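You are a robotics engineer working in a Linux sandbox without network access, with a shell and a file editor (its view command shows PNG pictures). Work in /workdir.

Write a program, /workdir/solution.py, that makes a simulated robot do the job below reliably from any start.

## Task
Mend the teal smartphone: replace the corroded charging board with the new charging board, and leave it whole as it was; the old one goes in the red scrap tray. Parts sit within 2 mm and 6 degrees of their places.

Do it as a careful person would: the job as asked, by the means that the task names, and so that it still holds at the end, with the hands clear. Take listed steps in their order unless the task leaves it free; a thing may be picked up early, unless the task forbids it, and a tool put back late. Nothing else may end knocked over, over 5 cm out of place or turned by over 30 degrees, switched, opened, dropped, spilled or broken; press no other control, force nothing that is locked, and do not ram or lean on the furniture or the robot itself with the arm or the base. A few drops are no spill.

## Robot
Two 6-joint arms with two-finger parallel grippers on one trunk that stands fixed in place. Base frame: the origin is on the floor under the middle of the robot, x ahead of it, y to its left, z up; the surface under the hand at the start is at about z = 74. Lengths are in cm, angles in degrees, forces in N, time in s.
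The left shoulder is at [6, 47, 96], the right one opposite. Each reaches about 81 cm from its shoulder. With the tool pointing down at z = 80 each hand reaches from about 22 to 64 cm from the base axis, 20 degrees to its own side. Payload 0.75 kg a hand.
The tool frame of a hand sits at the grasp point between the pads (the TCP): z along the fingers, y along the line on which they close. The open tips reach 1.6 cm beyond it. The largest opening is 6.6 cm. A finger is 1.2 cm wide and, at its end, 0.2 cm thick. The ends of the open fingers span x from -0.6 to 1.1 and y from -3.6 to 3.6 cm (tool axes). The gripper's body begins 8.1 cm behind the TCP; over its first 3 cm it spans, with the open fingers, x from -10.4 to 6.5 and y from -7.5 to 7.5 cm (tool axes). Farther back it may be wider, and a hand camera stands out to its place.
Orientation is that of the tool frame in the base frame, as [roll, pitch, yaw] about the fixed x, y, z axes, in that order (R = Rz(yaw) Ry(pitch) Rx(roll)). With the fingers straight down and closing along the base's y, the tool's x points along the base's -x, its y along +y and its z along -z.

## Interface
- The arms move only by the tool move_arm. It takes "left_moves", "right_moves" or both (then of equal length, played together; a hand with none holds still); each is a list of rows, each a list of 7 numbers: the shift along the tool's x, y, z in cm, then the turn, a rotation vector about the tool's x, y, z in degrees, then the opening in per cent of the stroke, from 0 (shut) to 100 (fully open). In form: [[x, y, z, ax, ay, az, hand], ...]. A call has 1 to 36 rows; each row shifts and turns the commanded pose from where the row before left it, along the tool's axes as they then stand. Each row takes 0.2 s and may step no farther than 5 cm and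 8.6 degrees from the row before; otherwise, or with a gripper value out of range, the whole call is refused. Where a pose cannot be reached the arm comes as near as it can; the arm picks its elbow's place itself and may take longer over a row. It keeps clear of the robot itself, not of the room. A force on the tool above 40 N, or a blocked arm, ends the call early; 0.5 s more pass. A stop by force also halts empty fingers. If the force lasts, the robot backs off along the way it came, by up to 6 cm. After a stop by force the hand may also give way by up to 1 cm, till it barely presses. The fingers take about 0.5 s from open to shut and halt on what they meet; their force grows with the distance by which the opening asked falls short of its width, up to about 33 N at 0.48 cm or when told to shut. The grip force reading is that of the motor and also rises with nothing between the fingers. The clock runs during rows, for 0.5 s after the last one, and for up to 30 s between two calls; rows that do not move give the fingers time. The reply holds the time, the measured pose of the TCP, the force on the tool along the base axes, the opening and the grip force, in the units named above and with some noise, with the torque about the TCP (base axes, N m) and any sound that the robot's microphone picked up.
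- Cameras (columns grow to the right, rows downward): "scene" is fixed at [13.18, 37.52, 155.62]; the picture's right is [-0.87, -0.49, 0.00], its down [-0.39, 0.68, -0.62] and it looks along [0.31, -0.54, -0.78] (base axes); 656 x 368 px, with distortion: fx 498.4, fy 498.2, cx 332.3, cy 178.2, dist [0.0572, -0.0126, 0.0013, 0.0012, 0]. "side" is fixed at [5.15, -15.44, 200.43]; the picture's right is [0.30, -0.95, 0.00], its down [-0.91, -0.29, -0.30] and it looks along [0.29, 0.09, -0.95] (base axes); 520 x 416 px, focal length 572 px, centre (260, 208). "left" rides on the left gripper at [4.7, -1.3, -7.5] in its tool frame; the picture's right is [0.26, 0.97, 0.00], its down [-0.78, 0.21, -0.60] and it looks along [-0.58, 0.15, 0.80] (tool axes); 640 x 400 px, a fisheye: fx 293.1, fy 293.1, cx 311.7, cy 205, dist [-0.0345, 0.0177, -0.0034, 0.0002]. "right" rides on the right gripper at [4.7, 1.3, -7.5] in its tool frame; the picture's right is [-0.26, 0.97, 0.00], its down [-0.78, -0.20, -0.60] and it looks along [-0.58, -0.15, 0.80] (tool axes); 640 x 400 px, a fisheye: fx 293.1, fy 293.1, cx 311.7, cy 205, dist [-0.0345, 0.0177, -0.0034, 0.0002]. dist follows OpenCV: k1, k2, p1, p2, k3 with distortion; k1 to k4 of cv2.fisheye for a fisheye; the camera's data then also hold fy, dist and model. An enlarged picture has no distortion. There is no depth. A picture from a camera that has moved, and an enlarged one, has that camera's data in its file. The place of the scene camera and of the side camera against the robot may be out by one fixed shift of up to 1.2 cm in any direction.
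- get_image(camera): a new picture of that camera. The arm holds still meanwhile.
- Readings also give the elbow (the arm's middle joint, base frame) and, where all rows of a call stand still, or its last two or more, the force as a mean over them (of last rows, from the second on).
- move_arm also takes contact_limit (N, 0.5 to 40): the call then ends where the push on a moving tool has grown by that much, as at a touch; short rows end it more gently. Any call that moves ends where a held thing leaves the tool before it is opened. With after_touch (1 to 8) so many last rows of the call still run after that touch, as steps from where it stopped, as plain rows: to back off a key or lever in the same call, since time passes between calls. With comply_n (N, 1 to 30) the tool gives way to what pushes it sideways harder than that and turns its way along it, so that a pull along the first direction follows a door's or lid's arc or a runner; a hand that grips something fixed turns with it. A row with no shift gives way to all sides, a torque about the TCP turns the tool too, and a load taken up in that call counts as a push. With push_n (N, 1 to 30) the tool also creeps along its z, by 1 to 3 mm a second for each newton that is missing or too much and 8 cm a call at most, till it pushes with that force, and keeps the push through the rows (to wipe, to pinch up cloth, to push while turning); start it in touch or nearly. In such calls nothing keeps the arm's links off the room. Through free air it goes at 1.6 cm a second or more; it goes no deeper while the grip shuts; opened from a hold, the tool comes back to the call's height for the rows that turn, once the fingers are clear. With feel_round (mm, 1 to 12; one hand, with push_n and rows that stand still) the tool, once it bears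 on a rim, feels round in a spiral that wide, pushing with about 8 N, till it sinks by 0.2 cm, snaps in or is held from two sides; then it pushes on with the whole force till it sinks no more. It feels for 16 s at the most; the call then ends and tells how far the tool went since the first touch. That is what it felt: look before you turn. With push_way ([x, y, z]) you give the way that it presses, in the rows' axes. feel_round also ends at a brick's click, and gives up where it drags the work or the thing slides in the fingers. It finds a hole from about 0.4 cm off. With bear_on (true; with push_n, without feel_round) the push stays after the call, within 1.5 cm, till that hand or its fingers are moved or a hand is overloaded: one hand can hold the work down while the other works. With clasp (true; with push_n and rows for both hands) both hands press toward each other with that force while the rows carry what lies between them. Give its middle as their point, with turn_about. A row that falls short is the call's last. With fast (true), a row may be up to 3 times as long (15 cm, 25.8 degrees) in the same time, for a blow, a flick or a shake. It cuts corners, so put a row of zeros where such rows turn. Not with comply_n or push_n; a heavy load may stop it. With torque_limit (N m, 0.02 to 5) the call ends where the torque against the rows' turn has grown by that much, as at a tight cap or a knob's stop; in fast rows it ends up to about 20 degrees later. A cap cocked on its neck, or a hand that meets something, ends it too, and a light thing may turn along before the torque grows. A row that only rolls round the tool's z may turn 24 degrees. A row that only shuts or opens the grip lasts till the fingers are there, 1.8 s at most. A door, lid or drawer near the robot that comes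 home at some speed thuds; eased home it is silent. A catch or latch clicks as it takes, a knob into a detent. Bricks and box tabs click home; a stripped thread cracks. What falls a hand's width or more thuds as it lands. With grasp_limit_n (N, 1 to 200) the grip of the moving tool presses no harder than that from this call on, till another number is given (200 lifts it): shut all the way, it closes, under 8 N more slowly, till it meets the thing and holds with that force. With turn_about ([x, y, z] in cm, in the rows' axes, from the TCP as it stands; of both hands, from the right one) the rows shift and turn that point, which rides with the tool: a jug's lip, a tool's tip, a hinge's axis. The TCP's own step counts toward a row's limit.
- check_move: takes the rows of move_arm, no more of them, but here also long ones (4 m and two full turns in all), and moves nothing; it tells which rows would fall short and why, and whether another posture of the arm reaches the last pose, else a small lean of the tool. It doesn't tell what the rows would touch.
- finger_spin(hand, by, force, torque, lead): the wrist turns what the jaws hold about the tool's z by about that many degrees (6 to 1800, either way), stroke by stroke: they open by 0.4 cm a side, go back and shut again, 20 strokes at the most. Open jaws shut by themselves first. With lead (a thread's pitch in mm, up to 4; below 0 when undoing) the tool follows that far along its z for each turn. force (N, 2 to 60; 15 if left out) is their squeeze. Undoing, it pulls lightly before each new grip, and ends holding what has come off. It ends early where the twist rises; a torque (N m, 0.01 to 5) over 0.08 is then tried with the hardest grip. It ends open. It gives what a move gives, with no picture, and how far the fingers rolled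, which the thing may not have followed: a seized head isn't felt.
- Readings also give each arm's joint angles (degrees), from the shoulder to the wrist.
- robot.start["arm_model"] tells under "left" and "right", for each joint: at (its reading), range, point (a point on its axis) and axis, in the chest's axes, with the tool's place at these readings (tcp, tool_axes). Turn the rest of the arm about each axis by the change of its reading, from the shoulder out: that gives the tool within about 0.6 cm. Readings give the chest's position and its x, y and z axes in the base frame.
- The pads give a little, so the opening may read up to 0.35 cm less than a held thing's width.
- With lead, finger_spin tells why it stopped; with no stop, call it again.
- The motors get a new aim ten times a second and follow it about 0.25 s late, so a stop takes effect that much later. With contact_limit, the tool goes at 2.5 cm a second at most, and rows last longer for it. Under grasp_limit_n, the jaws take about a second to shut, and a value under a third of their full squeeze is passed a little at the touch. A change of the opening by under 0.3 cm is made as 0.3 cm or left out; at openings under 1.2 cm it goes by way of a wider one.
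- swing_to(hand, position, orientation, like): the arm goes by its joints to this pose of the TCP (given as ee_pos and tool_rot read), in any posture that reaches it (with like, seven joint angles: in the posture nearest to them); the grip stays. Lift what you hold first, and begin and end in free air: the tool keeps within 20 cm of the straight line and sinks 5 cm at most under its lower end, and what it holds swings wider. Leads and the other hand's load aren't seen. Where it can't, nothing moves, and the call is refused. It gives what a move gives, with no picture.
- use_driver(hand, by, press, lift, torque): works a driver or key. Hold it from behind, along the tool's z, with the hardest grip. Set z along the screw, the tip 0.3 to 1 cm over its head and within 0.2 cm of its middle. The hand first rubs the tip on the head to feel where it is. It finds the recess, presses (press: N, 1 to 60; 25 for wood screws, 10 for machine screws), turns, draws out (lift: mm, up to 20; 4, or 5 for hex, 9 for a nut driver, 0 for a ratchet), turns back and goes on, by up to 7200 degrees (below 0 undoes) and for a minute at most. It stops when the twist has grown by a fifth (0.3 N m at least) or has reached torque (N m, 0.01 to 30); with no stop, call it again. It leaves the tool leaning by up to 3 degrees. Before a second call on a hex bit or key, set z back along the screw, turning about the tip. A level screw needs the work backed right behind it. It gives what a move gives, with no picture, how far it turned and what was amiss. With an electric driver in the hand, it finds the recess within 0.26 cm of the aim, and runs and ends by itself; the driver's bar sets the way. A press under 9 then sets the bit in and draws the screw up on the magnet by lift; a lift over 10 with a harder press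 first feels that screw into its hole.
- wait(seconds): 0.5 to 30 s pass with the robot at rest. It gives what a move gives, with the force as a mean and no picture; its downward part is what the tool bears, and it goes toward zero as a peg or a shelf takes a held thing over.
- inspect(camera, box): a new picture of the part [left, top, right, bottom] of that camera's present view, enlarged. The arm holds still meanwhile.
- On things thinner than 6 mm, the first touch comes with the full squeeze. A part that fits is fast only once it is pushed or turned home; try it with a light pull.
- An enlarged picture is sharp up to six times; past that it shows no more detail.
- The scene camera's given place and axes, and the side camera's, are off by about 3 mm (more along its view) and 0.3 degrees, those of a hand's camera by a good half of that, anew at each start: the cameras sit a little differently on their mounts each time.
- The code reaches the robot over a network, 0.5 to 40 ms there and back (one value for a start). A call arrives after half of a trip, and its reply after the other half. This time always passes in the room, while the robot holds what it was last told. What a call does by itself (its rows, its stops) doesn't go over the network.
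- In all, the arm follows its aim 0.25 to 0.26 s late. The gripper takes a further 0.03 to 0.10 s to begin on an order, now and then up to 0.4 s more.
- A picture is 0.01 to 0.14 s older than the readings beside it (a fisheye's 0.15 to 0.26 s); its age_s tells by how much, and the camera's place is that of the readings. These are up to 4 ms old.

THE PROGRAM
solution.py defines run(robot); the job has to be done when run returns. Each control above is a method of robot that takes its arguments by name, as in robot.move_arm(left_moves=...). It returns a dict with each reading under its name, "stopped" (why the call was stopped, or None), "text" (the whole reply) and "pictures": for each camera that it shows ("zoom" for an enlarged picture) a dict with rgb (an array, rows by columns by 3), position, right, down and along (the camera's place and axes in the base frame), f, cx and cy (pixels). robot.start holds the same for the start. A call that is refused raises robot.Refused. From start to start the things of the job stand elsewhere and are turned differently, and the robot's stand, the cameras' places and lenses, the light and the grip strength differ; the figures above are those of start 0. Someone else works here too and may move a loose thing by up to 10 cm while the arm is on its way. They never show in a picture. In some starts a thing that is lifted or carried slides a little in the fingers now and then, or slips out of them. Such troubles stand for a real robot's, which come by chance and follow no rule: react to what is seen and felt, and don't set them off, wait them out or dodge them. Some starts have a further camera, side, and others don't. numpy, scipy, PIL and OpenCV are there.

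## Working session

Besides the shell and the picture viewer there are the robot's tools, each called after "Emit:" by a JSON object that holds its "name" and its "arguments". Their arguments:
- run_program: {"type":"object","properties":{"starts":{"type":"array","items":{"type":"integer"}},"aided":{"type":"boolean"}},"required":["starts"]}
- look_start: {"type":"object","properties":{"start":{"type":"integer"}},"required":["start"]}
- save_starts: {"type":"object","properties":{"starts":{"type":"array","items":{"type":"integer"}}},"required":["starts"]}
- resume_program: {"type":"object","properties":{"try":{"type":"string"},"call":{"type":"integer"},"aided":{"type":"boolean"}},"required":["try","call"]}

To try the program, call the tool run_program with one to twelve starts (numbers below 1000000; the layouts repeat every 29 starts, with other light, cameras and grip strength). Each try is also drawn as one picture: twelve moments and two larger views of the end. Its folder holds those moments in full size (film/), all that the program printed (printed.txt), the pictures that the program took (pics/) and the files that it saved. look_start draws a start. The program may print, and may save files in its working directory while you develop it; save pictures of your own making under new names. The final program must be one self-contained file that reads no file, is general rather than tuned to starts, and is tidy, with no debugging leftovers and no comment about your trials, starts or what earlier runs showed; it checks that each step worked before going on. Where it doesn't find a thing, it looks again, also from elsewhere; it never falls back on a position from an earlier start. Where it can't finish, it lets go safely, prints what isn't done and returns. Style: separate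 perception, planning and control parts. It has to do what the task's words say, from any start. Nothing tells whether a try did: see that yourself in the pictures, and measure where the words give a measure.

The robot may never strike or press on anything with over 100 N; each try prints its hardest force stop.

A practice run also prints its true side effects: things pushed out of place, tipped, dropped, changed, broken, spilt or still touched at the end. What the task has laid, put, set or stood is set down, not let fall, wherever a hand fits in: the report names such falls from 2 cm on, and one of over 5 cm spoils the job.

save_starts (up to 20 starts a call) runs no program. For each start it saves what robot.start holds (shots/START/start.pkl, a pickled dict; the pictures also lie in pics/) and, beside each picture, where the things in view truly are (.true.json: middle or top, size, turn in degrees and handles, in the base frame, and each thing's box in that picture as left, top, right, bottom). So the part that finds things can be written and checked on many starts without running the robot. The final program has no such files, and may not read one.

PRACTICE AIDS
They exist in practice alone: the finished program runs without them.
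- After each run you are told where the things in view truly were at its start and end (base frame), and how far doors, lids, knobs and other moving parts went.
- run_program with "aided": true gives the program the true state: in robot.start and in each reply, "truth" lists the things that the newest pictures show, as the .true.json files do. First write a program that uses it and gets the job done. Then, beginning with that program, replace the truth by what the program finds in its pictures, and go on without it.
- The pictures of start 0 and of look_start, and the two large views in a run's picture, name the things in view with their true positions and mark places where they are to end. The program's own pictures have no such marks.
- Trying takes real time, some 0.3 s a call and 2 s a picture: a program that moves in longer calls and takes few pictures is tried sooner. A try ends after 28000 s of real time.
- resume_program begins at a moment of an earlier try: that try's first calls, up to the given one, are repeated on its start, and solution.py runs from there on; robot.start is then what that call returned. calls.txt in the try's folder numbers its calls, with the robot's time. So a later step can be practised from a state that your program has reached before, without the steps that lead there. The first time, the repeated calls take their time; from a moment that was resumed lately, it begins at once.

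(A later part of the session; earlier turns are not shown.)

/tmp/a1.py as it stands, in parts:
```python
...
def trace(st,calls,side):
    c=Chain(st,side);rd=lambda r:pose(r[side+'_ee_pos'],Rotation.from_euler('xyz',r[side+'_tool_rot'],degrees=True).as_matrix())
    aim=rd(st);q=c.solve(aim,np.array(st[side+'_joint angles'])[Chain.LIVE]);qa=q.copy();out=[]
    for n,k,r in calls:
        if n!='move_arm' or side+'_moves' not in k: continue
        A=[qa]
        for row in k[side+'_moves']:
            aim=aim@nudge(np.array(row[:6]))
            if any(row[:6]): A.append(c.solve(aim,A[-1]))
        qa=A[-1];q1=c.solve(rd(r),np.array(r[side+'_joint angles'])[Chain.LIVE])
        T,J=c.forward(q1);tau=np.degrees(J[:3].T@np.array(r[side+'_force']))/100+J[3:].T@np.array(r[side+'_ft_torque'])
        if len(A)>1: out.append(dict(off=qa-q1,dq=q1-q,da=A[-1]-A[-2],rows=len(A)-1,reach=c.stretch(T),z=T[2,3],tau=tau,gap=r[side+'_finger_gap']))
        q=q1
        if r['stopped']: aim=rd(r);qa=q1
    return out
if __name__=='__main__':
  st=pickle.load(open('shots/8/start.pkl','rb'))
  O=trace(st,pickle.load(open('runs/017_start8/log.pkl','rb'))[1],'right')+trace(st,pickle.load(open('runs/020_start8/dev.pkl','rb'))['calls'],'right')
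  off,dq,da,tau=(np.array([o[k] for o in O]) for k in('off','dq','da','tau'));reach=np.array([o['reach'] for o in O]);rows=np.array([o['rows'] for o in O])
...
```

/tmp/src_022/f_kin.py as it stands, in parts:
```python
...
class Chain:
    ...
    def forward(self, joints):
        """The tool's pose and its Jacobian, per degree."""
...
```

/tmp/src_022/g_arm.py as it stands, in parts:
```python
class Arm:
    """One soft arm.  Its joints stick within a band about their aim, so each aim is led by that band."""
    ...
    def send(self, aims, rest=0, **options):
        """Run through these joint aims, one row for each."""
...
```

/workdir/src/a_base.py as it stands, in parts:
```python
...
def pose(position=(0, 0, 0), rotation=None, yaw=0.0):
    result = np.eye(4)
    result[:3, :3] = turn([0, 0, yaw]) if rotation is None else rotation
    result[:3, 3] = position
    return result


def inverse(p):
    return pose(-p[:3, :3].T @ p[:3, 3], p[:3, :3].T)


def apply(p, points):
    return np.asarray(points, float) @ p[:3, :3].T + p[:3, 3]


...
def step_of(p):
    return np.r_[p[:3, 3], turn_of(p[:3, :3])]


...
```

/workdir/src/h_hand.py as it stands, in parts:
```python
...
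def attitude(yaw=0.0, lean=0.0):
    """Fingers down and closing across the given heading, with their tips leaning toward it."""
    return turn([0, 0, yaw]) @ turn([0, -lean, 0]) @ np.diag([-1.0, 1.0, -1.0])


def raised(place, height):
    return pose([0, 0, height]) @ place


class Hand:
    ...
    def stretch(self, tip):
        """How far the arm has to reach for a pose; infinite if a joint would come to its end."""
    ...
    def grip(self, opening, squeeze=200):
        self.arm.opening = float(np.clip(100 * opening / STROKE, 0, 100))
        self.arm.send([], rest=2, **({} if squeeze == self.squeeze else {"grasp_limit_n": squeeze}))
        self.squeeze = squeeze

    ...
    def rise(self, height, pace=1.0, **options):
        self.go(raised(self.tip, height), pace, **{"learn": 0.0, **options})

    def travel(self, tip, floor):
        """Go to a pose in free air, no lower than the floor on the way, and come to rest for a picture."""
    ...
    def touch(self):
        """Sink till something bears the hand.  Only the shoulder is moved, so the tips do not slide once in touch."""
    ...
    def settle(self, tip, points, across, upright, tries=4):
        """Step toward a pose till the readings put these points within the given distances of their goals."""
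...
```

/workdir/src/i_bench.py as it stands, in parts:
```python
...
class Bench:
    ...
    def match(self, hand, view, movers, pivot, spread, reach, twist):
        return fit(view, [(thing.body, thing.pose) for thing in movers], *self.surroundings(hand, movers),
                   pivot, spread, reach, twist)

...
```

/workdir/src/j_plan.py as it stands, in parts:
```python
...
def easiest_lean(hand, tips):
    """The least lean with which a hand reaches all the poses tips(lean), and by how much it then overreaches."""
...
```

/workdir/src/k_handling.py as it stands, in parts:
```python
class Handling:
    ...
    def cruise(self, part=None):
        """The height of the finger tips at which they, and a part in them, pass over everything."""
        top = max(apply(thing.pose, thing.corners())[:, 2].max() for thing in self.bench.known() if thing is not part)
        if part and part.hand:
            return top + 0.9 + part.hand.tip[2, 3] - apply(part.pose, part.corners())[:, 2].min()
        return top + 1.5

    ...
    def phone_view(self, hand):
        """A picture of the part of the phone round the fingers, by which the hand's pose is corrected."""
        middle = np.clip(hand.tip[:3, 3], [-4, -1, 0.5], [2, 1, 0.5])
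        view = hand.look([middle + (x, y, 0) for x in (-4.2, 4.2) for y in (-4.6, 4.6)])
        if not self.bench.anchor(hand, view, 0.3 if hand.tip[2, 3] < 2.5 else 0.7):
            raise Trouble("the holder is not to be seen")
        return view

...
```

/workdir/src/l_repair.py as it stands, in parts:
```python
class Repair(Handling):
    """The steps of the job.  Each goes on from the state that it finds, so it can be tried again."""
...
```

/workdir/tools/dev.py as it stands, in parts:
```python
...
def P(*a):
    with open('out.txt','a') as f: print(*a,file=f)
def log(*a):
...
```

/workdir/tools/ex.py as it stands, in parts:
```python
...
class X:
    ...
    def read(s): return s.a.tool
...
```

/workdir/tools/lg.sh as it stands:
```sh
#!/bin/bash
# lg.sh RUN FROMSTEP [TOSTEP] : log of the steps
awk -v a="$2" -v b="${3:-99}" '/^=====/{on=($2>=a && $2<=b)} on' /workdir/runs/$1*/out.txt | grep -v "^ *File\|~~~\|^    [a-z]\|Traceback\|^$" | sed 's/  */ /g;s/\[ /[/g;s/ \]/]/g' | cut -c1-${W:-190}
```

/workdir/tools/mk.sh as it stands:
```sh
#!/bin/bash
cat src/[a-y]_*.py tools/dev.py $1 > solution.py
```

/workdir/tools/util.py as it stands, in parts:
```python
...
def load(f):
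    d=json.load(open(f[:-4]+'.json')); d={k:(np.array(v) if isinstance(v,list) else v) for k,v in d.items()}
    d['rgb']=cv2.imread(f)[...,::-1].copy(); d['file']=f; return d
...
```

```bash
cd /workdir; cat > /tmp/e1.py <<'E'
def seen(self,hand):
    sh,sk=hand.shift.copy(),hand.skew.copy()
    try:
        self.phone_view(hand);T=hand.tip
        log('   seen',T[:3,3],'pitch',np.degrees(np.arcsin(T[2,0])))
    except Trouble: log('   unseen')
    hand.shift,hand.skew=sh,sk
def press(self,hand,part,point):
    point=(-1.0,-0.8);ztop=0.48
    top=pose([*point,ztop])
    lean=easiest_lean(hand,lambda lean:[self.bench.frame.place@top@pose(rotation=attitude(0,lean))])[0]
    slant=np.sin(np.radians(lean))
    spot=self.bench.frame.place@top@pose([0,0,0.5*abs(slant)],attitude(0,lean))
    hand.arm.opening=0.0
    hand.travel(raised(spot,1.5),self.cruise())
    hand.grip(0)
    self.phone_view(hand)
    hand.settle(raised(spot,0.3),[(0,0,0)],0.1,0.15)
    log('above',lean,hand);seen(self,hand)
    hand.touch()
    log('touch',hand);seen(self,hand)
    q=hand.arm.joints.copy();J=hand.arm.chain.forward(q)[1]
    log('Jz',J[2],'sign')
    clicked=False
    for s in(1.5,2.0,2.5,3.0,3.5,4.0,4.5,5.0):
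        d=np.zeros(6);d[1]=s;d[2]=0.25*s*np.sign(J[2,1]*J[2,2])
        hand.arm.send([q+d+hand.arm.offset*[1,0,1,1,1,1]],rest=2)
        log('press',s,hand,hand.arm.joints-q)
        if hand.arm.stopped: break
        clicked='click' in hand.arm.heard
        seen(self,hand)
        if clicked: break
    hand.arm.stopped=None
    hand.rise(0.8,pace=0.3)
    return clicked
Repair.press=press
TRIES=1
E
tools/mk.sh /tmp/e1.py; echo '{"resume":"023_start1/s9.pkl","stop":10}' > dev.json
```

```text
(no output)
```

Emit:
{"name": "resume_program", "arguments": {"try": "023_start1", "call": 209, "aided": true}}

```text
start 1: the program ran to its end; ended at 312 s after 79 calls; force stops 1, the hardest at 40 N; side effects: none; picture: runs/024_start1/film.png
truly, at the start (base frame, cm): new charging board middle [38.0, 18.0, 75.3], turned -90.0 degrees; smartphone frame middle [43.8, 5.5, 76.0], turned -90.0 degrees; teal back cover middle [43.8, 5.5, 76.3], turned -90.0 degrees; scrap top [48.5, 19.5, 74.4], turned -90.0 degrees; red scrap tray middle [48.5, 19.5, 75.1], turned -90.0 degrees; display module middle [40.5, -21.2, 75.3], turned -90.0 degrees; smartphone leaflet middle [71.0, 5.8, 87.3], turned -89.0 degrees; earpiece capsule middle [40.5, -27.3, 75.3], turned -90.0 degrees; round loudspeaker middle [51.0, -21.2, 75.4], turned -90.0 degrees
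truly, at the end (base frame, cm): new charging board middle [38.8, 5.5, 75.9], turned -90.0 degrees; smartphone frame middle [43.8, 5.5, 76.0], turned -90.0 degrees; amber link cable middle [42.9, 4.7, 75.9], turned -90.0 degrees; teal back cover middle [29.3, 5.6, 74.5], turned 0.0 degrees; corroded charging board middle [48.2, 19.5, 74.6], turned -90.0 degrees; scrap top [48.5, 19.5, 74.4], turned -90.0 degrees; red scrap tray middle [48.5, 19.5, 75.1], turned -90.0 degrees; rubber keypad middle [40.5, -38.0, 75.4], turned -90.0 degrees; white torch lamp middle [40.5, -32.0, 75.4], turned -90.0 degrees; earpiece capsule middle [40.5, -27.3, 75.3], turned -90.0 degrees; display module middle [40.5, -21.2, 75.3], turned -90.0 degrees; smartphone leaflet middle [71.0, 5.8, 87.3], turned -89.0 degrees; round loudspeaker middle [51.0, -21.2, 75.4], turned -90.0 degrees; front housing middle [53.0, -38.0, 75.6], turned -90.0 degrees; grey chassis middle [53.0, -29.0, 75.7], turned -90.0 degrees; green main board middle [53.0, -58.0, 75.3], turned -90.0 degrees
FAILED Trouble('the link cable did not click home')
```

```bash
cd /workdir; W=200 tools/lg.sh 024_start1 9 | grep -v fit#
```

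```text
===== 9 fit the link cable call 209 real 0 cpu 1
212 resembles link cable 0.94
216 resembles link cable 0.88
216 pick link cable 0.71 [-0.02 0.02 -0.67] | l tip [-11.68 -8.93 -0.44] F [-1. 1. 4.] gap 2.8 off [-0.3 0.7]
218 touch 0.07 | l tip [-11.66 -9.01 -1.25] F [-6. 10. 6.] gap 2.78 off [0.7 -0.1]
221 grip 10 [-0.11 0.16 0.24] | l tip [-11.64 -8.82 -1.29] F [-8. 19. 8.] gap 1.28 off [0.6 0.]
222 lift 0.45 [0.02 -0.02 0.41]
223 lift 1.0 [0.08 -0.1 1.1]
227 seat link cable [-0.01 -0.11 1.56] 0.24 [-0.06 0. 0.26 0.28 0.49 1.62]
230 seat link cable [0.07 0.1 0.59] 0.15 [-0.05 0. 0.25 0.29 0.49 1.6]
232 seat link cable [-0.02 0.02 0.26] 0.05 [-0.06 0. 0.26 0.34 0.49 1.87]
236 check link cable True [0.1 0.01 0.] 0.11 0.0
 T new -5,0,0.5 y0 t0 z0.3 | frame 0,0,0.6 y0 t0 z0.0 | cover -14.5,0.1,-0.9 y90 t0 z-1.4 | tray 4.7,14,-0.3 y0 t0 z-1.4 | cable -0.9,-0.8,0.7 y0 t0 z0.4 | old 4.4,14,-0.8 y0 t0 z-1.0
242 above 0 | l tip [-0.92 -0.82 0.9] F [5. -5. 5.] gap 0.0 off [0.3 0.8]
243 seen [-0.91 -0.81 0.93] pitch -0.3
245 !! ['heard: snap'] None
245 touch | l tip [-1.01 -0.73 0.42] F [10. -12. 11.] gap 0.0 off [1.1 0.2]
246 seen [-1. -0.72 0.51] pitch -0.16
246 Jz [-0. -0.98 -0.49 0. 0. -0.] sign
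247 press 1.5 | l tip [-1. -0.73 0.42] F [14. -16. 17.] gap 0.0 off [1.5 1.1] [-0.01 0.02 -0.03 -0. 0.02 -0.01]
248 seen [-1.01 -0.73 0.45] pitch -0.29
249 press 2.0 | l tip [-1. -0.73 0.42] F [14. -16. 19.] gap 0.0 off [2.2 0.9] [-0.09 -0.19 0.38 0.22 -0.41 -0.17]
250 seen [-1.01 -0.73 0.44] pitch -0.33
251 press 2.5 | l tip [-1.01 -0.73 0.41] F [6. -7. 22.] gap 0.0 off [2.8 0.8] [-0.06 -0.26 0.54 0.15 -0.56 -0.21]
252 seen [-1.01 -0.73 0.44] pitch -0.4
253 press 3.0 | l tip [-1.01 -0.73 0.41] F [4. -4. 24.] gap 0.0 off [3.3 1.] [-0.06 -0.26 0.54 0.15 -0.56 -0.21]
254 seen [-1.01 -0.73 0.44] pitch -0.36
255 press 3.5 | l tip [-1.01 -0.73 0.42] F [-12. 13. 27.] gap 0.0 off [3.8 1.1] [-0.06 -0.27 0.54 0.15 -0.55 -0.21]
256 seen [-1.02 -0.73 0.44] pitch -0.33
257 press 4.0 | l tip [-1. -0.73 0.41] F [-10. 11. 29.] gap 0.0 off [4.2 1.2] [-0.11 -0.24 0.51 0.3 -0.55 -0.22]
258 seen [-1.02 -0.73 0.44] pitch -0.28
259 !! ['stopped in row 3 (left hand): the force on the tool passed its limit at 40 N (the readings are from after the stop); the commanded pose is now the measured one'] stopped in row 3 (left hand):
259 press 4.5 | l tip [-0.97 -0.77 0.43] F [12. -13. 2.] gap 0.03 off [0. -0.] [-0.13 -0.2 0.38 0.37 -0.54 -0.27]
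266 above 0 | l tip [-1.04 -0.8 0.69] F [-12. 13. 4.] gap 0.0 off [0.6 0.3]
267 seen [-1.05 -0.79 0.71] pitch -0.23
268 touch | l tip [-1.06 -0.71 0.44] F [-13. 13. 8.] gap 0.02 off [1.2 0.3]
269 seen [-1.07 -0.7 0.45] pitch -0.19
269 Jz [-0. -0.98 -0.49 0. 0. -0.] sign
270 press 1.5 | l tip [-1.05 -0.71 0.43] F [10. -12. 12.] gap 0.02 off [1.5 0.8] [-0.06 0.02 -0.03 0.15 0. -0.11]
271 seen [-1.08 -0.7 0.44] pitch -0.08
272 press 2.0 | l tip [-1.05 -0.71 0.43] F [-1. 0. 14.] gap 0.02 off [2. 0.8] [-0.03 -0.04 0.09 0.07 -0.13 -0.06]
273 seen [-1.07 -0.7 0.44] pitch -0.13
274 press 2.5 | l tip [-1.05 -0.7 0.43] F [2. -3. 17.] gap 0.02 off [2.5 0.9] [-0.04 -0.06 0.13 0.07 -0.15 -0.07]
275 seen [-1.07 -0.7 0.44] pitch -0.14
276 press 3.0 | l tip [-1.06 -0.71 0.43] F [-2. 1. 21.] gap 0.02 off [3.1 1.] [0.03 -0.05 0.12 -0.08 -0.14 -0.05]
277 seen [-1.08 -0.7 0.44] pitch -0.28
278 press 3.5 | l tip [-1.06 -0.71 0.42] F [4. -4. 25.] gap 0.02 off [3.6 1.1] [0.03 -0.04 0.12 -0.08 -0.15 -0.05]
279 seen [-1.07 -0.7 0.43] pitch -0.28
280 press 4.0 | l tip [-1.05 -0.7 0.43] F [-15. 16. 25.] gap 0.02 off [3.9 1.6] [0.02 0.09 -0.16 -0.07 0.14 -0.06]
281 seen [-1.08 -0.7 0.43] pitch -0.2
282 press 4.5 | l tip [-1.05 -0.7 0.42] F [-9. 9. 30.] gap 0.02 off [4.4 1.7] [0.02 0.1 -0.16 -0.07 0.13 -0.06]
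283 seen [-1.07 -0.7 0.43] pitch -0.16
284 press 5.0 | l tip [-1.04 -0.7 0.41] F [-2. 3. 34.] gap 0.02 off [4.9 1.8] [0.01 0.13 -0.19 -0.07 0.14 -0.06]
285 seen [-1.07 -0.7 0.43] pitch -0.19
288 check link cable True [-0.05 -0.01 0.] 0.06 0.0
 T cable -0.9,-0.8,0.5 y0 t0 z0.3
288 TROUBLE the link cable did not click home
<run_path>.Trouble: the link cable did not click home
```

```bash
cd /workdir; grep -h -o "heard: [^']*" runs/02*/out.txt | sort | uniq -c; W=170 tools/lg.sh 023_start4 8 | grep -v fit# | head -60;  W=170 tools/lg.sh 023_start5 8 | grep -v fit# | head -50
```

```text
     31 heard: pop
      1 heard: snap
===== 8 fit the new board call 192 real 363 cpu 36
199 resembles new board 0.79
202 resembles new board 0.82
202 pick new board 0.68 [-0. 0.01 -0.71] | l tip [-6.12 10.59 0.44] F [-1. 1. 5.] gap 2.17 off [0.5 0.6]
204 touch 0.33 | l tip [-6.06 10.53 0.01] F [-11. 12. 11.] gap 2.17 off [1.2 0.3]
207 grip 0 [-0.28 0.03 0.02] | l tip [-5.98 10.56 0.04] F [-8. 9. 10.] gap 0.63 off [1.2 0.5]
208 lift 0.45 [0.01 0.02 0.48]
209 lift 1.0 [-0.01 0.05 1.]
212 spot check new board 1403 0 23
216 set new board 0.22 | l tip [-15.31 -1.14 -1.] F [-11. 28. 6.] gap 0.63 off [0.7 0.2]
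220 resembles new board 0.75
220 lies new board [-13.05 -1.38 -1.35] -89.85 0.45
225 resembles new board 0.71
229 resembles new board 0.6
229 pick new board 0.68 [0.01 -0.14 -0.73] | r tip [-14.97 -1.3 -0.55] F [1. 0. 1.] gap 2.17 off [-0.7 1.7]
231 resembles new board 0.59
231 pick new board 0.68 [0.01 -0.12 -0.73] | r tip [-14.97 -1.3 -0.56] F [0. 3. 1.] gap 2.17 off [-1. 1.6]
233 touch -0.09 | r tip [-14.88 -1.5 -1.42] F [-5. -8. 10.] gap 2.17 off [0.5 1.6]
236 grip 0 [-0.09 0.02 0.] | r tip [-14.83 -1.46 -1.38] F [-2. -3. 10.] gap 0.63 off [0.6 1.6]
237 lift 0.45 [0.03 -0.03 0.42]
238 lift 1.0 [0.1 0.06 1.05]
241 seat new board [-0.19 -0.39 1.47] 0.44 [-0.12 -0.03 -0.01 0.57 0.26 -0.2]
243 seat new board [-0. -0.04 0.77] 0.05 [-0.12 -0.04 -0.02 0.71 0.32 -0.16]
249 seat new board [-0.05 0.04 0.41] 0.06 [-0.11 -0.04 -0.02 0.85 0.34 -0.07]
253 check new board True [0.04 -0. 0.04] 0.08 0.05
 T new -5,0,0.5 y1 t0 z0.3
===== 9 fit the link cable call 253 real 462 cpu 40
256 resembles link cable 0.92
261 resembles link cable 0.9
261 pick link cable 0.71 [0.1 0.07 -0.74] | r tip [-9.9 -25.37 -0.37] F [-2. -2. -1.] gap 2.8 off [0.4 -0.7]
264 touch -0.11 | r tip [-10.19 -25.56 -1.42] F [-4. -4. 20.] gap 2.76 off [2.6 -0.4]
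269 touch 0.04 | r tip [-9.93 -25.59 -1.37] F [-0. -3. 16.] gap 2.76 off [2.2 -0.3]
274 touch -0.02 | r tip [-10.04 -25.62 -1.39] F [-1. -3. 12.] gap 2.8 off [2. -0.3]
278 grip 10 [0.51 0.1 -0.53] | r tip [-10.12 -25.48 -0.67] F [7. 6. -11.] gap 0.0 off [-0.4 -0.3]
279 TROUBLE the fingers did not close on the link cable
282 resembles link cable 0.93
285 resembles link cable 0.9
285 pick link cable 0.71 [0.1 0.02 -0.82] | r tip [-9.84 -25.45 -0.38] F [3. 2. 6.] gap 2.8 off [1.5 -0.1]
287 touch -0.05 | r tip [-10.05 -25.58 -1.45] F [-4. -4. 18.] gap 2.8 off [2.3 -0.6]
292 touch -0.0 | r tip [-9.79 -25.55 -1.45] F [-2. -3. 20.] gap 2.76 off [2.3 -0.5]
295 !! ['stopped in row 1 (right hand): the force on the tool passed its limit at 40 N (the readings are from after the stop); the commanded pose is now the measured one'
295 grip 10 [0.22 0.16 0.19] | r tip [-9.81 -25.41 -1.44] F [1. 2. 2.] gap 1.29 off [0. 0.]
296 lift 0.45 [-0.1 0.29 0.13]
297 lift 1.0 [-0.05 0.28 0.65]
301 seat link cable [-0.22 0.12 1.55] 0.45 [0.17 0.01 0.16 0.03 -0.8 0.27]
304 seat link cable [-0.16 -0.22 0.4] 0.42 [0.18 0.01 0.15 0.02 -0.81 0.29]
310 seat link cable [0.02 0.06 0.33] 0.06 [0.18 0.01 0.15 -0.03 -0.82 0.07]
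314 check link cable True [0.1 0.01 0.] 0.1 0.0
 T cable -0.9,-0.8,0.7 y0 t0 z0.4
322 press 10 0.2 | r tip [3.24 -0.7 0.82] F [-4. -5. 6.] gap 0.0 off [0.5 -0.1]
323 press 10 0.8 | r tip [3.31 -0.65 0.8] F [-1. -1. 12.] gap 0.0 off [1. -0.1]
324 press 10 1.4 | r tip [3.44 -0.52 0.81] F [-7. -7. 17.] gap 0.0 off [1.4 0.4]
325 press 10 2.0 | r tip [3.48 -0.51 0.78] F [-3. -3. 23.] gap 0.0 off [2.2 0.1]
326 press 10 2.6 | r tip [3.74 -0.29 0.48] F [-24. -24. 22.] gap 0.0 off [2.2 0.4]
327 !! ['stopped in row 12 (right hand): the force on the tool passed its limit at 40 N (the readings are from after the stop); the commanded pose is now the measured one
327 TROUBLE the right arm stopped: stopped in row 12 (right hand): the force on the tool passed its limit at 40 N (the readings are from after the stop); the commanded po
334 press 10 0.2 | r tip [3.1 -0.86 0.91] F [-17. -20. 5.] gap 0.0 off [1.3 -0.8]
335 press 10 0.8 | r tip [3.32 -0.66 0.91] F [-3. -3. 10.] gap 0.0 off [1.7 -0.3]
336 press 10 1.4 | r tip [3.46 -0.56 0.87] F [2. 1. 15.] gap 0.0 off [2.2 -0.1]
337 press 10 2.0 | r tip [3.83 -0.42 0.57] F [-12. -15. 14.] gap 0.0 off [2.4 -0.]
===== 8 fit the new board call 215 real 395 cpu 38
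217 resembles new board 0.88
220 resembles new board 0.66
220 TROUBLE the new board is not where it was
224 search new board 0.79 [-0.73 12.62 -0.66] yaw 0.1
226 resembles new board 0.88
231 resembles new board 0.85
231 pick new board 0.68 [-0.01 -0.03 -0.57] | l tip [-5.94 10.63 0.47] F [5. -6. -2.] gap 2.14 off [-0.6 -0.1]
234 touch -0.02 | l tip [-6.1 10.68 -0.16] F [-5. 5. 9.] gap 2.14 off [1.2 0.3]
237 grip 0 [0.13 0.05 0.04] | l tip [-6.08 10.68 -0.16] F [-5. 6. 9.] gap 0.64 off [1.2 0.2]
238 lift 0.45 [-0.05 0.03 0.37]
239 lift 1.0 [0.06 -0.09 1.21]
242 spot check new board 1403 0 0
246 set new board 0.15 | l tip [-12.8 2.5 -1.1] F [-4. 5. 6.] gap 0.64 off [0.7 0.3]
250 resembles new board 0.9
250 lies new board [-12.38 4.64 -1.28] 0.17 0.32
255 resembles new board 0.87
258 resembles new board 0.84
258 pick new board 0.68 [0.02 0.05 -0.82] | r tip [-12.53 2.58 -0.39] F [-8. -9. 3.] gap 2.12 off [-0.2 0.5]
260 touch -0.04 | r tip [-12.55 2.46 -1.3] F [-4. -8. 7.] gap 2.12 off [0.9 0.4]
263 grip 0 [0.04 -0.07 -0.03] | r tip [-12.51 2.5 -1.23] F [-11. -15. 8.] gap 0.64 off [0.8 0.7]
264 lift 0.45 [-0.04 -0.07 0.39]
265 lift 1.0 [-0.05 -0.12 0.95]
269 seat new board [0.04 0.08 1.61] 0.09 [0.06 -0.02 -0.04 0.48 0.59 0.04]
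271 seat new board [-0.13 -0.04 0.62] 0.14 [0.06 -0.02 -0.04 0.54 0.65 0.09]
274 seat new board [-0.04 0.03 0.29] 0.06 [0.06 -0.02 -0.04 0.59 0.7 0.19]
278 check new board True [0.04 0.01 0.04] 0.05 0.05
 T new -5,0,0.5 y0 t0 z0.3
===== 9 fit the link cable call 278 real 486 cpu 44
281 resembles link cable 0.9
284 resembles link cable 0.82
284 pick link cable 0.71 [0.12 0.05 -0.79] | r tip [-15.96 -10.07 -0.24] F [-4. -4. 7.] gap 2.78 off [0.8 -0.1]
287 touch -0.23 | r tip [-15.96 -10.38 -1.47] F [-6. -7. 14.] gap 2.78 off [1.7 0.1]
293 touch -0.01 | r tip [-15.78 -10.25 -1.48] F [-5. -8. 14.] gap 2.76 off [1.6 0.1]
296 !! ['stopped in row 1 (right hand): the force on the tool passed its limit at 48 N (the readings are from after the stop); the commanded pose is now the measured one'
296 grip 20 [0.1 -0.57 0.24] | r tip [-15.7 -10.67 -1.52] F [0. 2. 2.] gap 1.64 off [-0. -0.]
297 TROUBLE the fingers did not close on the link cable
300 resembles link cable 0.89
303 resembles link cable 0.81
303 pick link cable 0.71 [0.14 0.02 -0.69] | r tip [-15.74 -10.65 -0.59] F [-3. -4. 6.] gap 2.84 off [0.8 0.]
305 resembles link cable 0.82
305 pick link cable 0.71 [0.03 0.05 -0.75] | r tip [-15.61 -10.62 -0.53] F [-4. -6. 3.] gap 2.84 off [0.3 0.1]
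307 touch -0.0 | r tip [-15.65 -10.77 -1.48] F [-4. -8. 15.] gap 2.84 off [1.5 0.3]
310 !! ['stopped in row 1 (right hand): the force on the tool passed its limit at 48 N (the readings are from after the stop); the commanded pose is now the measured one'
310 grip 20 [0.02 -0.6 0.23] | r tip [-15.63 -11.26 -1.51] F [-1. -2. 0.] gap 1.78 off [-0. -0.]
311 TROUBLE the fingers did not close on the link cable
314 resembles link cable 0.9
318 resembles link cable 0.81
318 pick link cable 0.71 [-0.03 0.11 -0.74] | r tip [-15.63 -11.12 -0.54] F [0. -0. 3.] gap 2.78 off [0.7 -0.1]
320 touch -0.04 | r tip [-15.75 -11.46 -1.52] F [-5. -7. 14.] gap 2.78 off [1.5 0.]
```

```bash
cd /workdir; cat > /tmp/a4.py <<'E'
src=open('/tmp/a1.py').read().split("if __name__")[0].replace("for n,k,r in calls:","for ci,(n,k,r) in enumerate(calls):").replace("reach=c.stretch(T)","reach=c.stretch(T),ci=ci+1,hr=np.linalg.norm((apply(T,c.wrist)-c.shoulder)[:2]),q=q1,J=J,T=T,F=np.array(r[side+'_force']),M=np.array(r[side+'_ft_torque']),txt=r['text'],qa=qa,raw=r[side+'_joint angles']")
exec(src)
d=sys.argv[1];n=int(d.split('start')[1]);side=sys.argv[2]
st,calls=pickle.load(open(f'shots/{n%29}/start.pkl','rb')),pickle.load(open('runs/'+d+'/dev.pkl','rb'))['calls']
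np.set_printoptions(precision=1,suppress=True,linewidth=200)
for o in trace(st,calls,side):
    if int(sys.argv[3])<=o['ci']<=int(sys.argv[4]): print(o['ci'],o['rows'],o['T'][:3,3],'q',o['q'].round(0),'dq',o['dq'],'off',o['off'],'F',o['F'].round(0))
E
python3 /tmp/a4.py 023_start2 left 1 75 | sed 's/  */ /g;s/\[ /[/g;s/ \]/]/g'
```

```text
2 9 [37.8 3.3 91.] q [54. 42. 55. -0. 84. 54.] dq [21.5 35.9 -33.2 -0.6 -2.9 21.7] off [0.1 -0.1 0.5 0.5 -0.5 0.1] F [-15. 23. -4.]
5 4 [42.2 0.4 81.2] q [57. 54. 52. -15. 68. 69.] dq [2.6 12.2 -2.5 -14.7 -16.1 14.5] off [0.1 0.1 0.3 0.1 -1. 0.3] F [-14. 23. 3.]
7 2 [42.5 0.3 79.5] q [56. 54. 56. -15. 62. 70.] dq [-0.4 -0.1 3.7 -0.1 -6.2 0.9] off [-0.1 0.1 0.7 0.5 -0.5 0.3] F [3. -6. 4.]
8 2 [42.3 0.3 79.2] q [57. 54. 57. -15. 61. 70.] dq [0. 0.1 0.5 0.2 -0.4 0.3] off [0.1 0.4 0.4 0.6 -0.1 -0.1] F [3. -5. 4.]
10 2 [42.3 0.3 78.] q [56. 55. 57. -15. 60. 70.] dq [-0. 1. 0.4 0.1 -1.5 -0.] off [-0.1 0.3 0.6 0.6 -0.5 0.] F [3. -5. 5.]
13 4 [42.2 0.4 77.9] q [56. 55. 57. -15. 60. 70.] dq [-0.1 -0.1 0.1 0.2 0.1 -0.2] off [0.1 -2.6 0.1 0.3 0.4 -0.] F [2. -3. -13.]
14 5 [42.2 0.4 78.8] q [56. 54. 57. -15. 61. 69.] dq [-0. -0.8 -0.2 0.2 1.3 -0.3] off [0.1 -2.4 0.2 0.2 -0.3 0.1] F [10. -16. -7.]
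15 1 [42.2 0.5 79.5] q [56. 53. 57. -15. 62. 69.] dq [0. -0.6 -0.1 -0. 0.7 -0.1] off [-0. -2.4 0.2 0.7 0.1 -0.3] F [10. -14. -9.]
16 13 [23.4 -1.9 79.5] q [70. 36. 91. 2. 36. -7.] dq [13.5 -17.5 34.5 16.9 -25.1 -76.5] off [2.2 -3. 2.5 3.5 -2. -8.5] F [10. -18. -8.]
18 4 [30. 2.8 79.8] q [59. 33. 96. 9. 35. -23.] dq [-10.4 -2.5 4.1 6.6 -1. -16.2] off [1.4 -1.7 0.1 2.8 -0.6 -8.] F [10. -18. -7.]
19 3 [29.6 2.5 77.1] q [60. 37. 95. 10. 32. -25.] dq [0.4 3.4 -0.1 1.2 -3. -1.3] off [1.7 0.6 -0.6 2.9 -0.7 -8.2] F [-8. 14. 6.]
20 2 [29.4 2.2 76.3] q [60. 38. 96. 11. 31. -25.] dq [0.4 1.1 0. 0.8 -1.8 -0.6] off [1.6 0.6 -0.4 3.5 -0.7 -8.9] F [-5. 9. 6.]
21 3 [29.6 2.4 76.1] q [60. 38. 96. 10. 30. -18.] dq [-0.2 0.1 0.2 -1.1 -0.4 7.1] off [1.3 1.2 -0.2 2.8 -0.1 -8.3] F [2. -5. 8.]
23 3 [29.9 2.8 76.7] q [60. 37. 96. 8. 31. -11.] dq [-0.2 -1.4 0.6 -1.7 0.6 7.5] off [1.4 -1.6 -0.5 3. 0.2 -8.3] F [9. -13. -10.]
24 3 [30.1 3.4 79.1] q [60. 34. 97. 6. 34. -3.] dq [-0.3 -3.3 0.5 -1.7 3.2 7.5] off [1.5 -1.6 -0.9 2.7 -0.3 -7.8] F [2. -4. -10.]
26 1 [30.3 3.6 80.] q [60. 32. 97. 5. 35. 4.] dq [-0.1 -1.3 0. -1.5 1.3 7.3] off [1.3 -1.5 -0.6 2.8 -0.3 -8.1] F [6. -11. -10.]
27 10 [43.1 2.3 80.4] q [54. 52. 57. -13. 65. 71.] dq [-5.3 19.8 -39.7 -17.7 29.3 67.7] off [2.6 1.7 -3.7 0.4 -0. -4.8] F [-16. 23. 3.]
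29 3 [42.8 2. 78.5] q [55. 54. 56. -13. 63. 72.] dq [0.5 2.4 -0.7 -0.6 -1.1 0.4] off [2.8 1.9 -3.6 0.3 -0.9 -5.3] F [-15. 21. 5.]
30 2 [43. 1.4 78.4] q [55. 54. 57. -13. 61. 71.] dq [-0. -0.2 0.6 0.5 -2.5 -1.] off [2.8 1.1 -2.2 0.4 -1.3 -4.9] F [-1. 1. 4.]
31 2 [43.1 1.2 78.4] q [55. 54. 57. -13. 60. 71.] dq [0.1 0.1 0. -0.5 -0.5 -0.3] off [3. 0. -2. 0.6 -1.6 -5.] F [2. -1. 1.]
32 2 [42.9 0.7 78.4] q [55. 54. 57. -14. 60. 71.] dq [0.5 -0. 0. -0.2 -0.8 0.1] off [2.7 -0.5 -2.4 0.7 -1.2 -5.4] F [-6. 10. -4.]
34 2 [42.9 0.5 78.5] q [55. 54. 57. -14. 59. 70.] dq [0.1 0. -0.2 -0.2 -0.3 -0.4] off [2.9 -0.6 -2.6 0.5 -1. -5.] F [-2. 3. -4.]
35 2 [42.9 0.5 78.6] q [56. 54. 57. -14. 60. 70.] dq [0.1 -0. -0.2 -0.2 0.3 -0.3] off [2.9 -0.5 -2.8 0.6 -0.7 -5.1] F [-6. 10. -4.]
36 2 [43. 0.3 79.1] q [56. 54. 56. -14. 60. 70.] dq [0. -0.1 -0.8 0. 0.5 -0.5] off [2.9 0.4 -2.4 0.4 -1.2 -5.] F [-7. 10. 1.]
38 2 [43. 0.1 78.1] q [56. 55. 56. -14. 59. 69.] dq [0.1 0.9 0.2 -0.1 -1.4 -0.4] off [2.7 1.3 -2.3 0.5 -1. -5.] F [-1. 1. 5.]
39 2 [43. 0.2 78.1] q [56. 55. 56. -14. 59. 69.] dq [-0. -0. 0.1 -0.2 0. 0.] off [2.7 1.4 -2.9 0.6 -0.1 -5.2] F [-0. 3. 2.]
42 4 [43. 0.4 78.5] q [56. 55. 56. -14. 60. 69.] dq [-0. -0.4 0. -0. 0.6 -0.1] off [2.8 -1.2 -2.7 0.7 -0.5 -4.9] F [10. -14. -8.]
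43 4 [42.9 0.6 78.7] q [56. 55. 56. -14. 61. 69.] dq [0. -0.3 -0. -0. 0.7 -0.] off [2.8 -1.5 -2.9 0.8 -0.6 -5.1] F [1. -0. -9.]
44 1 [43. 0.6 79.6] q [56. 54. 56. -14. 61. 69.] dq [-0. -0.8 -0.1 0. 0.9 -0.1] off [2.7 -1.3 -2.8 0.8 -0.3 -5.1] F [10. -14. -9.]
45 13 [36.5 -9.4 79.4] q [60. 60. 44. 7. 58. -26.] dq [4.2 6.4 -11.8 21.1 -3.4 -95.] off [3. 0.3 -1.2 1.6 0.3 -5.3] F [-3. 8. 4.]
47 3 [28.2 -10.2 80.] q [68. 52. 59. 5. 51. -19.] dq [7.7 -8.4 15.3 -1.8 -7.1 7.5] off [2.7 -3.5 2.4 1.9 -1.8 -5.6] F [12. -28. -6.]
48 4 [28.3 -10.2 77.7] q [67. 54. 60. 6. 48. -19.] dq [-0.1 1.9 0.9 0.5 -3.3 -0.4] off [2.5 -0.8 2.1 2.2 -1.6 -6.2] F [3. -7. 5.]
49 2 [28.1 -10. 76.7] q [67. 55. 59. 6. 49. -19.] dq [-0. 1.6 -1.6 0.4 1.7 -0.1] off [2.6 -0.8 1.6 1.7 -1.2 -6.] F [-6. 13. 4.]
50 3 [28.5 -10.8 76.5] q [67. 57. 56. 6. 50. -19.] dq [-0. 1.9 -3.2 -0. 0.9 0.1] off [2.6 -1. 1.9 1.8 -1.9 -5.8] F [-9. 21. 5.]
51 4 [29. -11.7 78.5] q [67. 57. 52. 6. 53. -19.] dq [-0.1 -0. -3.8 -0.4 2.8 0.1] off [2.7 -3.9 2.3 1.9 -2. -5.5] F [-2. 4. -8.]
52 2 [29.5 -12.6 80.4] q [67. 57. 48. 5. 55. -19.] dq [-0.2 0.1 -3.7 -0.1 2.1 0.] off [2.8 -3.6 1.9 1.7 -1.6 -5.5] F [-4. 6. -8.]
53 24 [24.2 19. 80.4] q [59. 22. 115. -4. 55. 158.] dq [-8.1 -35.6 66.6 -9.5 -0.1 177.4] off [0.5 -0.8 -0.2 -1.9 -1.4 -5.1] F [9. -12. -9.]
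55 4 [31.9 20.2 79.7] q [49. 28. 106. -6. 58. 150.] dq [-10.2 6. -9.1 -2.2 3. -8.8] off [1.1 2.1 -3.6 -1.8 -0. -5.1] F [-11. 11. 3.]
56 4 [32.4 20.5 77.2] q [48. 31. 105. -7. 55. 150.] dq [-0.5 3.5 -0.1 -0.8 -3.2 0.8] off [1.3 2.2 -3.6 -1.8 -0.3 -4.7] F [-9. 8. 5.]
57 2 [32.8 20.3 76.4] q [48. 32. 106. -8. 52. 152.] dq [-0. 0.9 0.3 -1. -2.7 1.3] off [1.2 2. -2.7 -1.8 -0.6 -5.] F [2. -2. 6.]
58 3 [32.2 20.2 76.1] q [48. 32. 106. -6. 52. 152.] dq [0. 0.1 0.6 1.9 -0.4 -0.2] off [1.6 2.6 -2.4 -1.3 -0.1 -4.8] F [6. -3. 10.]
60 3 [31.2 20.1 76.7] q [49. 31. 108. -4. 52. 152.] dq [0.4 -1.7 1.1 1.8 0.4 0.1] off [1.2 -0.1 -2.8 -1.2 0.4 -5.4] F [8. -8. -9.]
61 3 [30.5 19.7 79.3] q [49. 27. 108. -2. 55. 151.] dq [0.3 -3.9 0.3 2.1 3.4 -0.3] off [1.3 -0.1 -2.6 -1.3 -0.2 -5.2] F [7. -8. -8.]
63 1 [30. 19.1 80.1] q [49. 26. 108. -0. 56. 151.] dq [0.4 -1.3 0.1 1.6 0.5 0.2] off [1.3 -0.1 -2.4 -1.2 0. -5.1] F [6. -5. -9.]
64 25 [39.4 0.4 80.4] q [53. 51. 59. 4. 64. -31.] dq [3.8 25.1 -48.8 3.9 8.4 -182.] off [3. 1.9 -4. 0.4 1.2 -4.9] F [-16. 21. 1.]
66 2 [39.2 0.4 78.3] q [53. 54. 57. 4. 65. -31.] dq [0.2 3.3 -2.2 -0.1 1.1 0.] off [3.1 2. -4.4 -0.2 1.5 -4.2] F [-16. 21. 3.]
67 2 [39.2 -0. 78.4] q [54. 54. 57. 4. 64. -31.] dq [0.2 -0.1 -0. 0.2 -1. -0.3] off [2.9 -0.8 -3.2 0.8 0.6 -4.7] F [6. -8. -7.]
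68 2 [38.9 -0.1 78.6] q [54. 54. 57. 4. 65. -31.] dq [0.3 -0. -0.4 0.1 0.8 0.2] off [2.9 -0.8 -3. 0.7 0.5 -4.5] F [-4. 5. -7.]
69 2 [38.9 -0.4 78.6] q [54. 54. 57. 4. 64. -31.] dq [0.2 -0. 0. 0. -0.7 0.1] off [2.9 0.3 -3.3 0.3 0.8 -4.4] F [-2. 6. -3.]
71 2 [38.7 -0.4 78.] q [54. 54. 57. 4. 64. -30.] dq [0.2 0.4 0.4 -0.3 -0.7 0.2] off [2.9 1.9 -3.2 0.2 0.8 -4.4] F [5. -4. 5.]
74 3 [38.7 -0.3 78.3] q [54. 54. 57. 4. 64. -30.] dq [-0. -0.2 -0.3 0. 0.8 0.1] off [2.7 -1.1 -3. 0.3 0.7 -4.6] F [1. -1. -8.]
75 4 [38.7 -0.3 78.8] q [54. 53. 57. 4. 65. -30.] dq [-0. -0.6 0.1 0. 0.3 0.] off [2.8 -1. -3.1 0.3 1.1 -4.6] F [11. -15. -8.]
```

```bash
cd /workdir; python3 - <<'E'
import pickle,glob,re,collections
D=pickle.load(open('runs/023_start2/dev.pkl','rb'))
print(D['calls'][15][2]['text']); print({k:v for k,v in D['calls'][15][2].items() if k not in('text','truth')})
C=collections.Counter()
for f in glob.glob('runs/*/dev.pkl'):
    for i,(n,k,r) in enumerate(pickle.load(open(f,'rb'))['calls']):
        for l in r['text'].split('\n'):
            if not re.match(r'(time_s|left_|right_|chest|truth)',l): C[re.sub(r'[-\d.]+','#',l)[:260]]+=1
for l,c in C.most_common(): print(c,l)
E
```

```text
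time_s: 42.0
left_ee_pos: [23.38, -1.89, 79.48]
left_tool_rot: [179.9, 16.4, 104.8]
left_force: [9.7, -17.8, -8.3]
left_ft_torque: [0.29, 0.15, -0.06]
left_finger_gap: 5.72
left_grip_force: 30.5
left_joint angles: [69.9, 35.9, 0.0, 91.5, 2.5, 36.4, -7.2]
left_elbow: [13.72, 26.0, 116.78]
left hand out of reach, approached as far as the arm can: row 13 (row 13: the arm would meet the robot's body; short by 1.8 cm and 7.0 degrees)
right_ee_pos: [35.66, -37.63, 96.23]
right_tool_rot: [179.1, 0.5, 179.9]
right_force: [4.0, 1.8, -1.6]
right_ft_torque: [-0.03, 0.05, -0.03]
right_finger_gap: 6.6
right_grip_force: 0.0
right_joint angles: [17.1, -6.2, 0.0, 116.2, 0.8, 69.4, 16.9]
right_elbow: [8.61, -46.2, 126.49]
left joints allow a turn about the tool's z of: [160.0, -180.0]
chest position: [0.01, -0.01, 96.01]
chest axes: [[1.0, 0.0, 0.0], [0.0, 1.0, 0.0], [0.0, 0.0, 1.0]]
{'stopped': None, 'time_s': 42.0, 'left_ee_pos': [23.38, -1.89, 79.48], 'left_tool_rot': [179.9, 16.4, 104.8], 'left_force': [9.7, -17.8, -8.3], 'left_ft_torque': [0.29, 0.15, -0.06], 'left_finger_gap': 5.72, 'left_grip_force': 30.5, 'left_joint angles': [69.9, 35.9, 0.0, 91.5, 2.5, 36.4, -7.2], 'left_elbow': [13.72, 26.0, 116.78], 'left hand out of reach, approached as far as the arm can': "row 13 (row 13: the arm would meet the robot's body; short by 1.8 cm and 7.0 degrees)", 'right_ee_pos': [35.66, -37.63, 96.23], 'right_tool_rot': [179.1, 0.5, 179.9], 'right_force': [4.0, 1.8, -1.6], 'right_ft_torque': [-0.03, 0.05, -0.03], 'right_finger_gap': 6.6, 'right_grip_force': 0.0, 'right_joint angles': [17.1, -6.2, 0.0, 116.2, 0.8, 69.4, 16.9], 'right_elbow': [8.61, -46.2, 126.49], "left joints allow a turn about the tool's z of": [160.0, -180.0], 'chest position': [0.01, -0.01, 96.01], 'chest axes': [[1.0, 0.0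, 0.0], [0.0, 1.0, 0.0], [0.0, 0.0, 1.0]]}
1044 right joints allow a turn about the tool's z of: [#, #]
722 left joints allow a turn about the tool's z of: [#, #]
484 # times; it has an f, cx and cy of its own
113 stops so far: #, the hardest at # N
51 taken
31 heard: pop
6 stopped in row # (right hand): the force on the tool passed its limit at # N (the readings are from after the stop); the commanded pose is now the measured one
4 stopped in row # (left hand): the force on the tool passed its limit at # N (the readings are from after the stop); the commanded pose is now the measured one
1 left hand out of reach, approached as far as the arm can: row # (row #: the arm would meet the robot's body; short by # cm and # degrees)
1 heard: snap
1 right hand out of reach, approached as far as the arm can: row # (row #: the arm would meet the robot's body; short by # cm and # degrees)
```

```bash
cd /workdir; cat > /tmp/e2.py <<'E'
def run(robot):
    arm=Arm(robot,'left');import re
    for az in(-40,-20,0,20,40,60):
      for yaw in(0,90,-90):
        for lean in(0,20,-20):
            d=np.array([np.cos(np.radians(az)),np.sin(np.radians(az)),0])
            P_=[pose(d*r+[0,0,76],attitude(yaw,lean)) for r in np.arange(36,10,-1.0)]
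            rows=[];a=arm.aim
            for p in P_:
                rows.append([*map(float,step_of(inverse(a)@p)),100.0]);a=p
            try: t=robot.check_move(left_moves=rows)['text']
            except robot.Refused as e: t='REF '+str(e)
            if az==0 and yaw==0 and lean==0: P(t)
            m=re.findall(r'row (\d+): ([^;)]*)',t)
            m=[(37-int(a),b[:30]) for a,b in m]
            body=[r for r,b in m if 'meet' in b]
            w=apply(pose(d*max(body or [0])+[0,0,76],attitude(yaw,lean)),arm.chain.wrist)
            P(az,yaw,lean,m[:1],max(body or [0]),'wrist',w.round(1),np.hypot(*w[:2]).round(1))
E
tools/mk.sh /tmp/e2.py; grep -l "out of reach" runs/*/calls.txt runs/*/out.txt 2>/dev/null; python3 - <<'E'
import pickle,glob
for f in glob.glob('/workdir/runs/*/dev.pkl'):
    for i,(n,k,r) in enumerate(pickle.load(open(f,'rb'))['calls']):
        if 'right hand out of reach' in r['text']: print(f,i,r['right_ee_pos'],r['right_tool_rot'],[l for l in r['text'].split('\n') if 'out of' in l])
E
```

```text
/workdir/runs/023_start4/dev.pkl 28 [23.31, -11.49, 79.82] [178.8, -1.2, -96.1] ["right hand out of reach, approached as far as the arm can: row 20 (row 20: the arm would meet the robot's body; short by 0.9 cm and 3.0 degrees)"]
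```

Emit:
{"name": "run_program", "arguments": {"starts": [1]}}

```text
start 1: the program ran to its end; ended at 0 s after 54 calls; force stops 0; side effects: none; picture: runs/025_start1/film.png
truly, at the start (base frame, cm): new charging board middle [38.0, 18.0, 75.3], turned -90.0 degrees; smartphone frame middle [43.8, 5.5, 76.0], turned -90.0 degrees; teal back cover middle [43.8, 5.5, 76.3], turned -90.0 degrees; scrap top [48.5, 19.5, 74.4], turned -90.0 degrees; red scrap tray middle [48.5, 19.5, 75.1], turned -90.0 degrees; display module middle [40.5, -21.2, 75.3], turned -90.0 degrees; smartphone leaflet middle [71.0, 5.8, 87.3], turned -89.0 degrees; earpiece capsule middle [40.5, -27.3, 75.3], turned -90.0 degrees; round loudspeaker middle [51.0, -21.2, 75.4], turned -90.0 degrees
truly, at the end (base frame, cm): new charging board middle [38.0, 18.0, 75.3], turned -90.0 degrees; smartphone frame middle [43.8, 5.5, 76.0], turned -90.0 degrees; teal back cover middle [43.8, 5.5, 76.3], turned -90.0 degrees; scrap top [48.5, 19.5, 74.4], turned -90.0 degrees; red scrap tray middle [48.5, 19.5, 75.1], turned -90.0 degrees; display module middle [40.5, -21.2, 75.3], turned -90.0 degrees; smartphone leaflet middle [71.0, 5.8, 87.3], turned -89.0 degrees; earpiece capsule middle [40.5, -27.3, 75.3], turned -90.0 degrees; round loudspeaker middle [51.0, -21.2, 75.4], turned -90.0 degrees
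```

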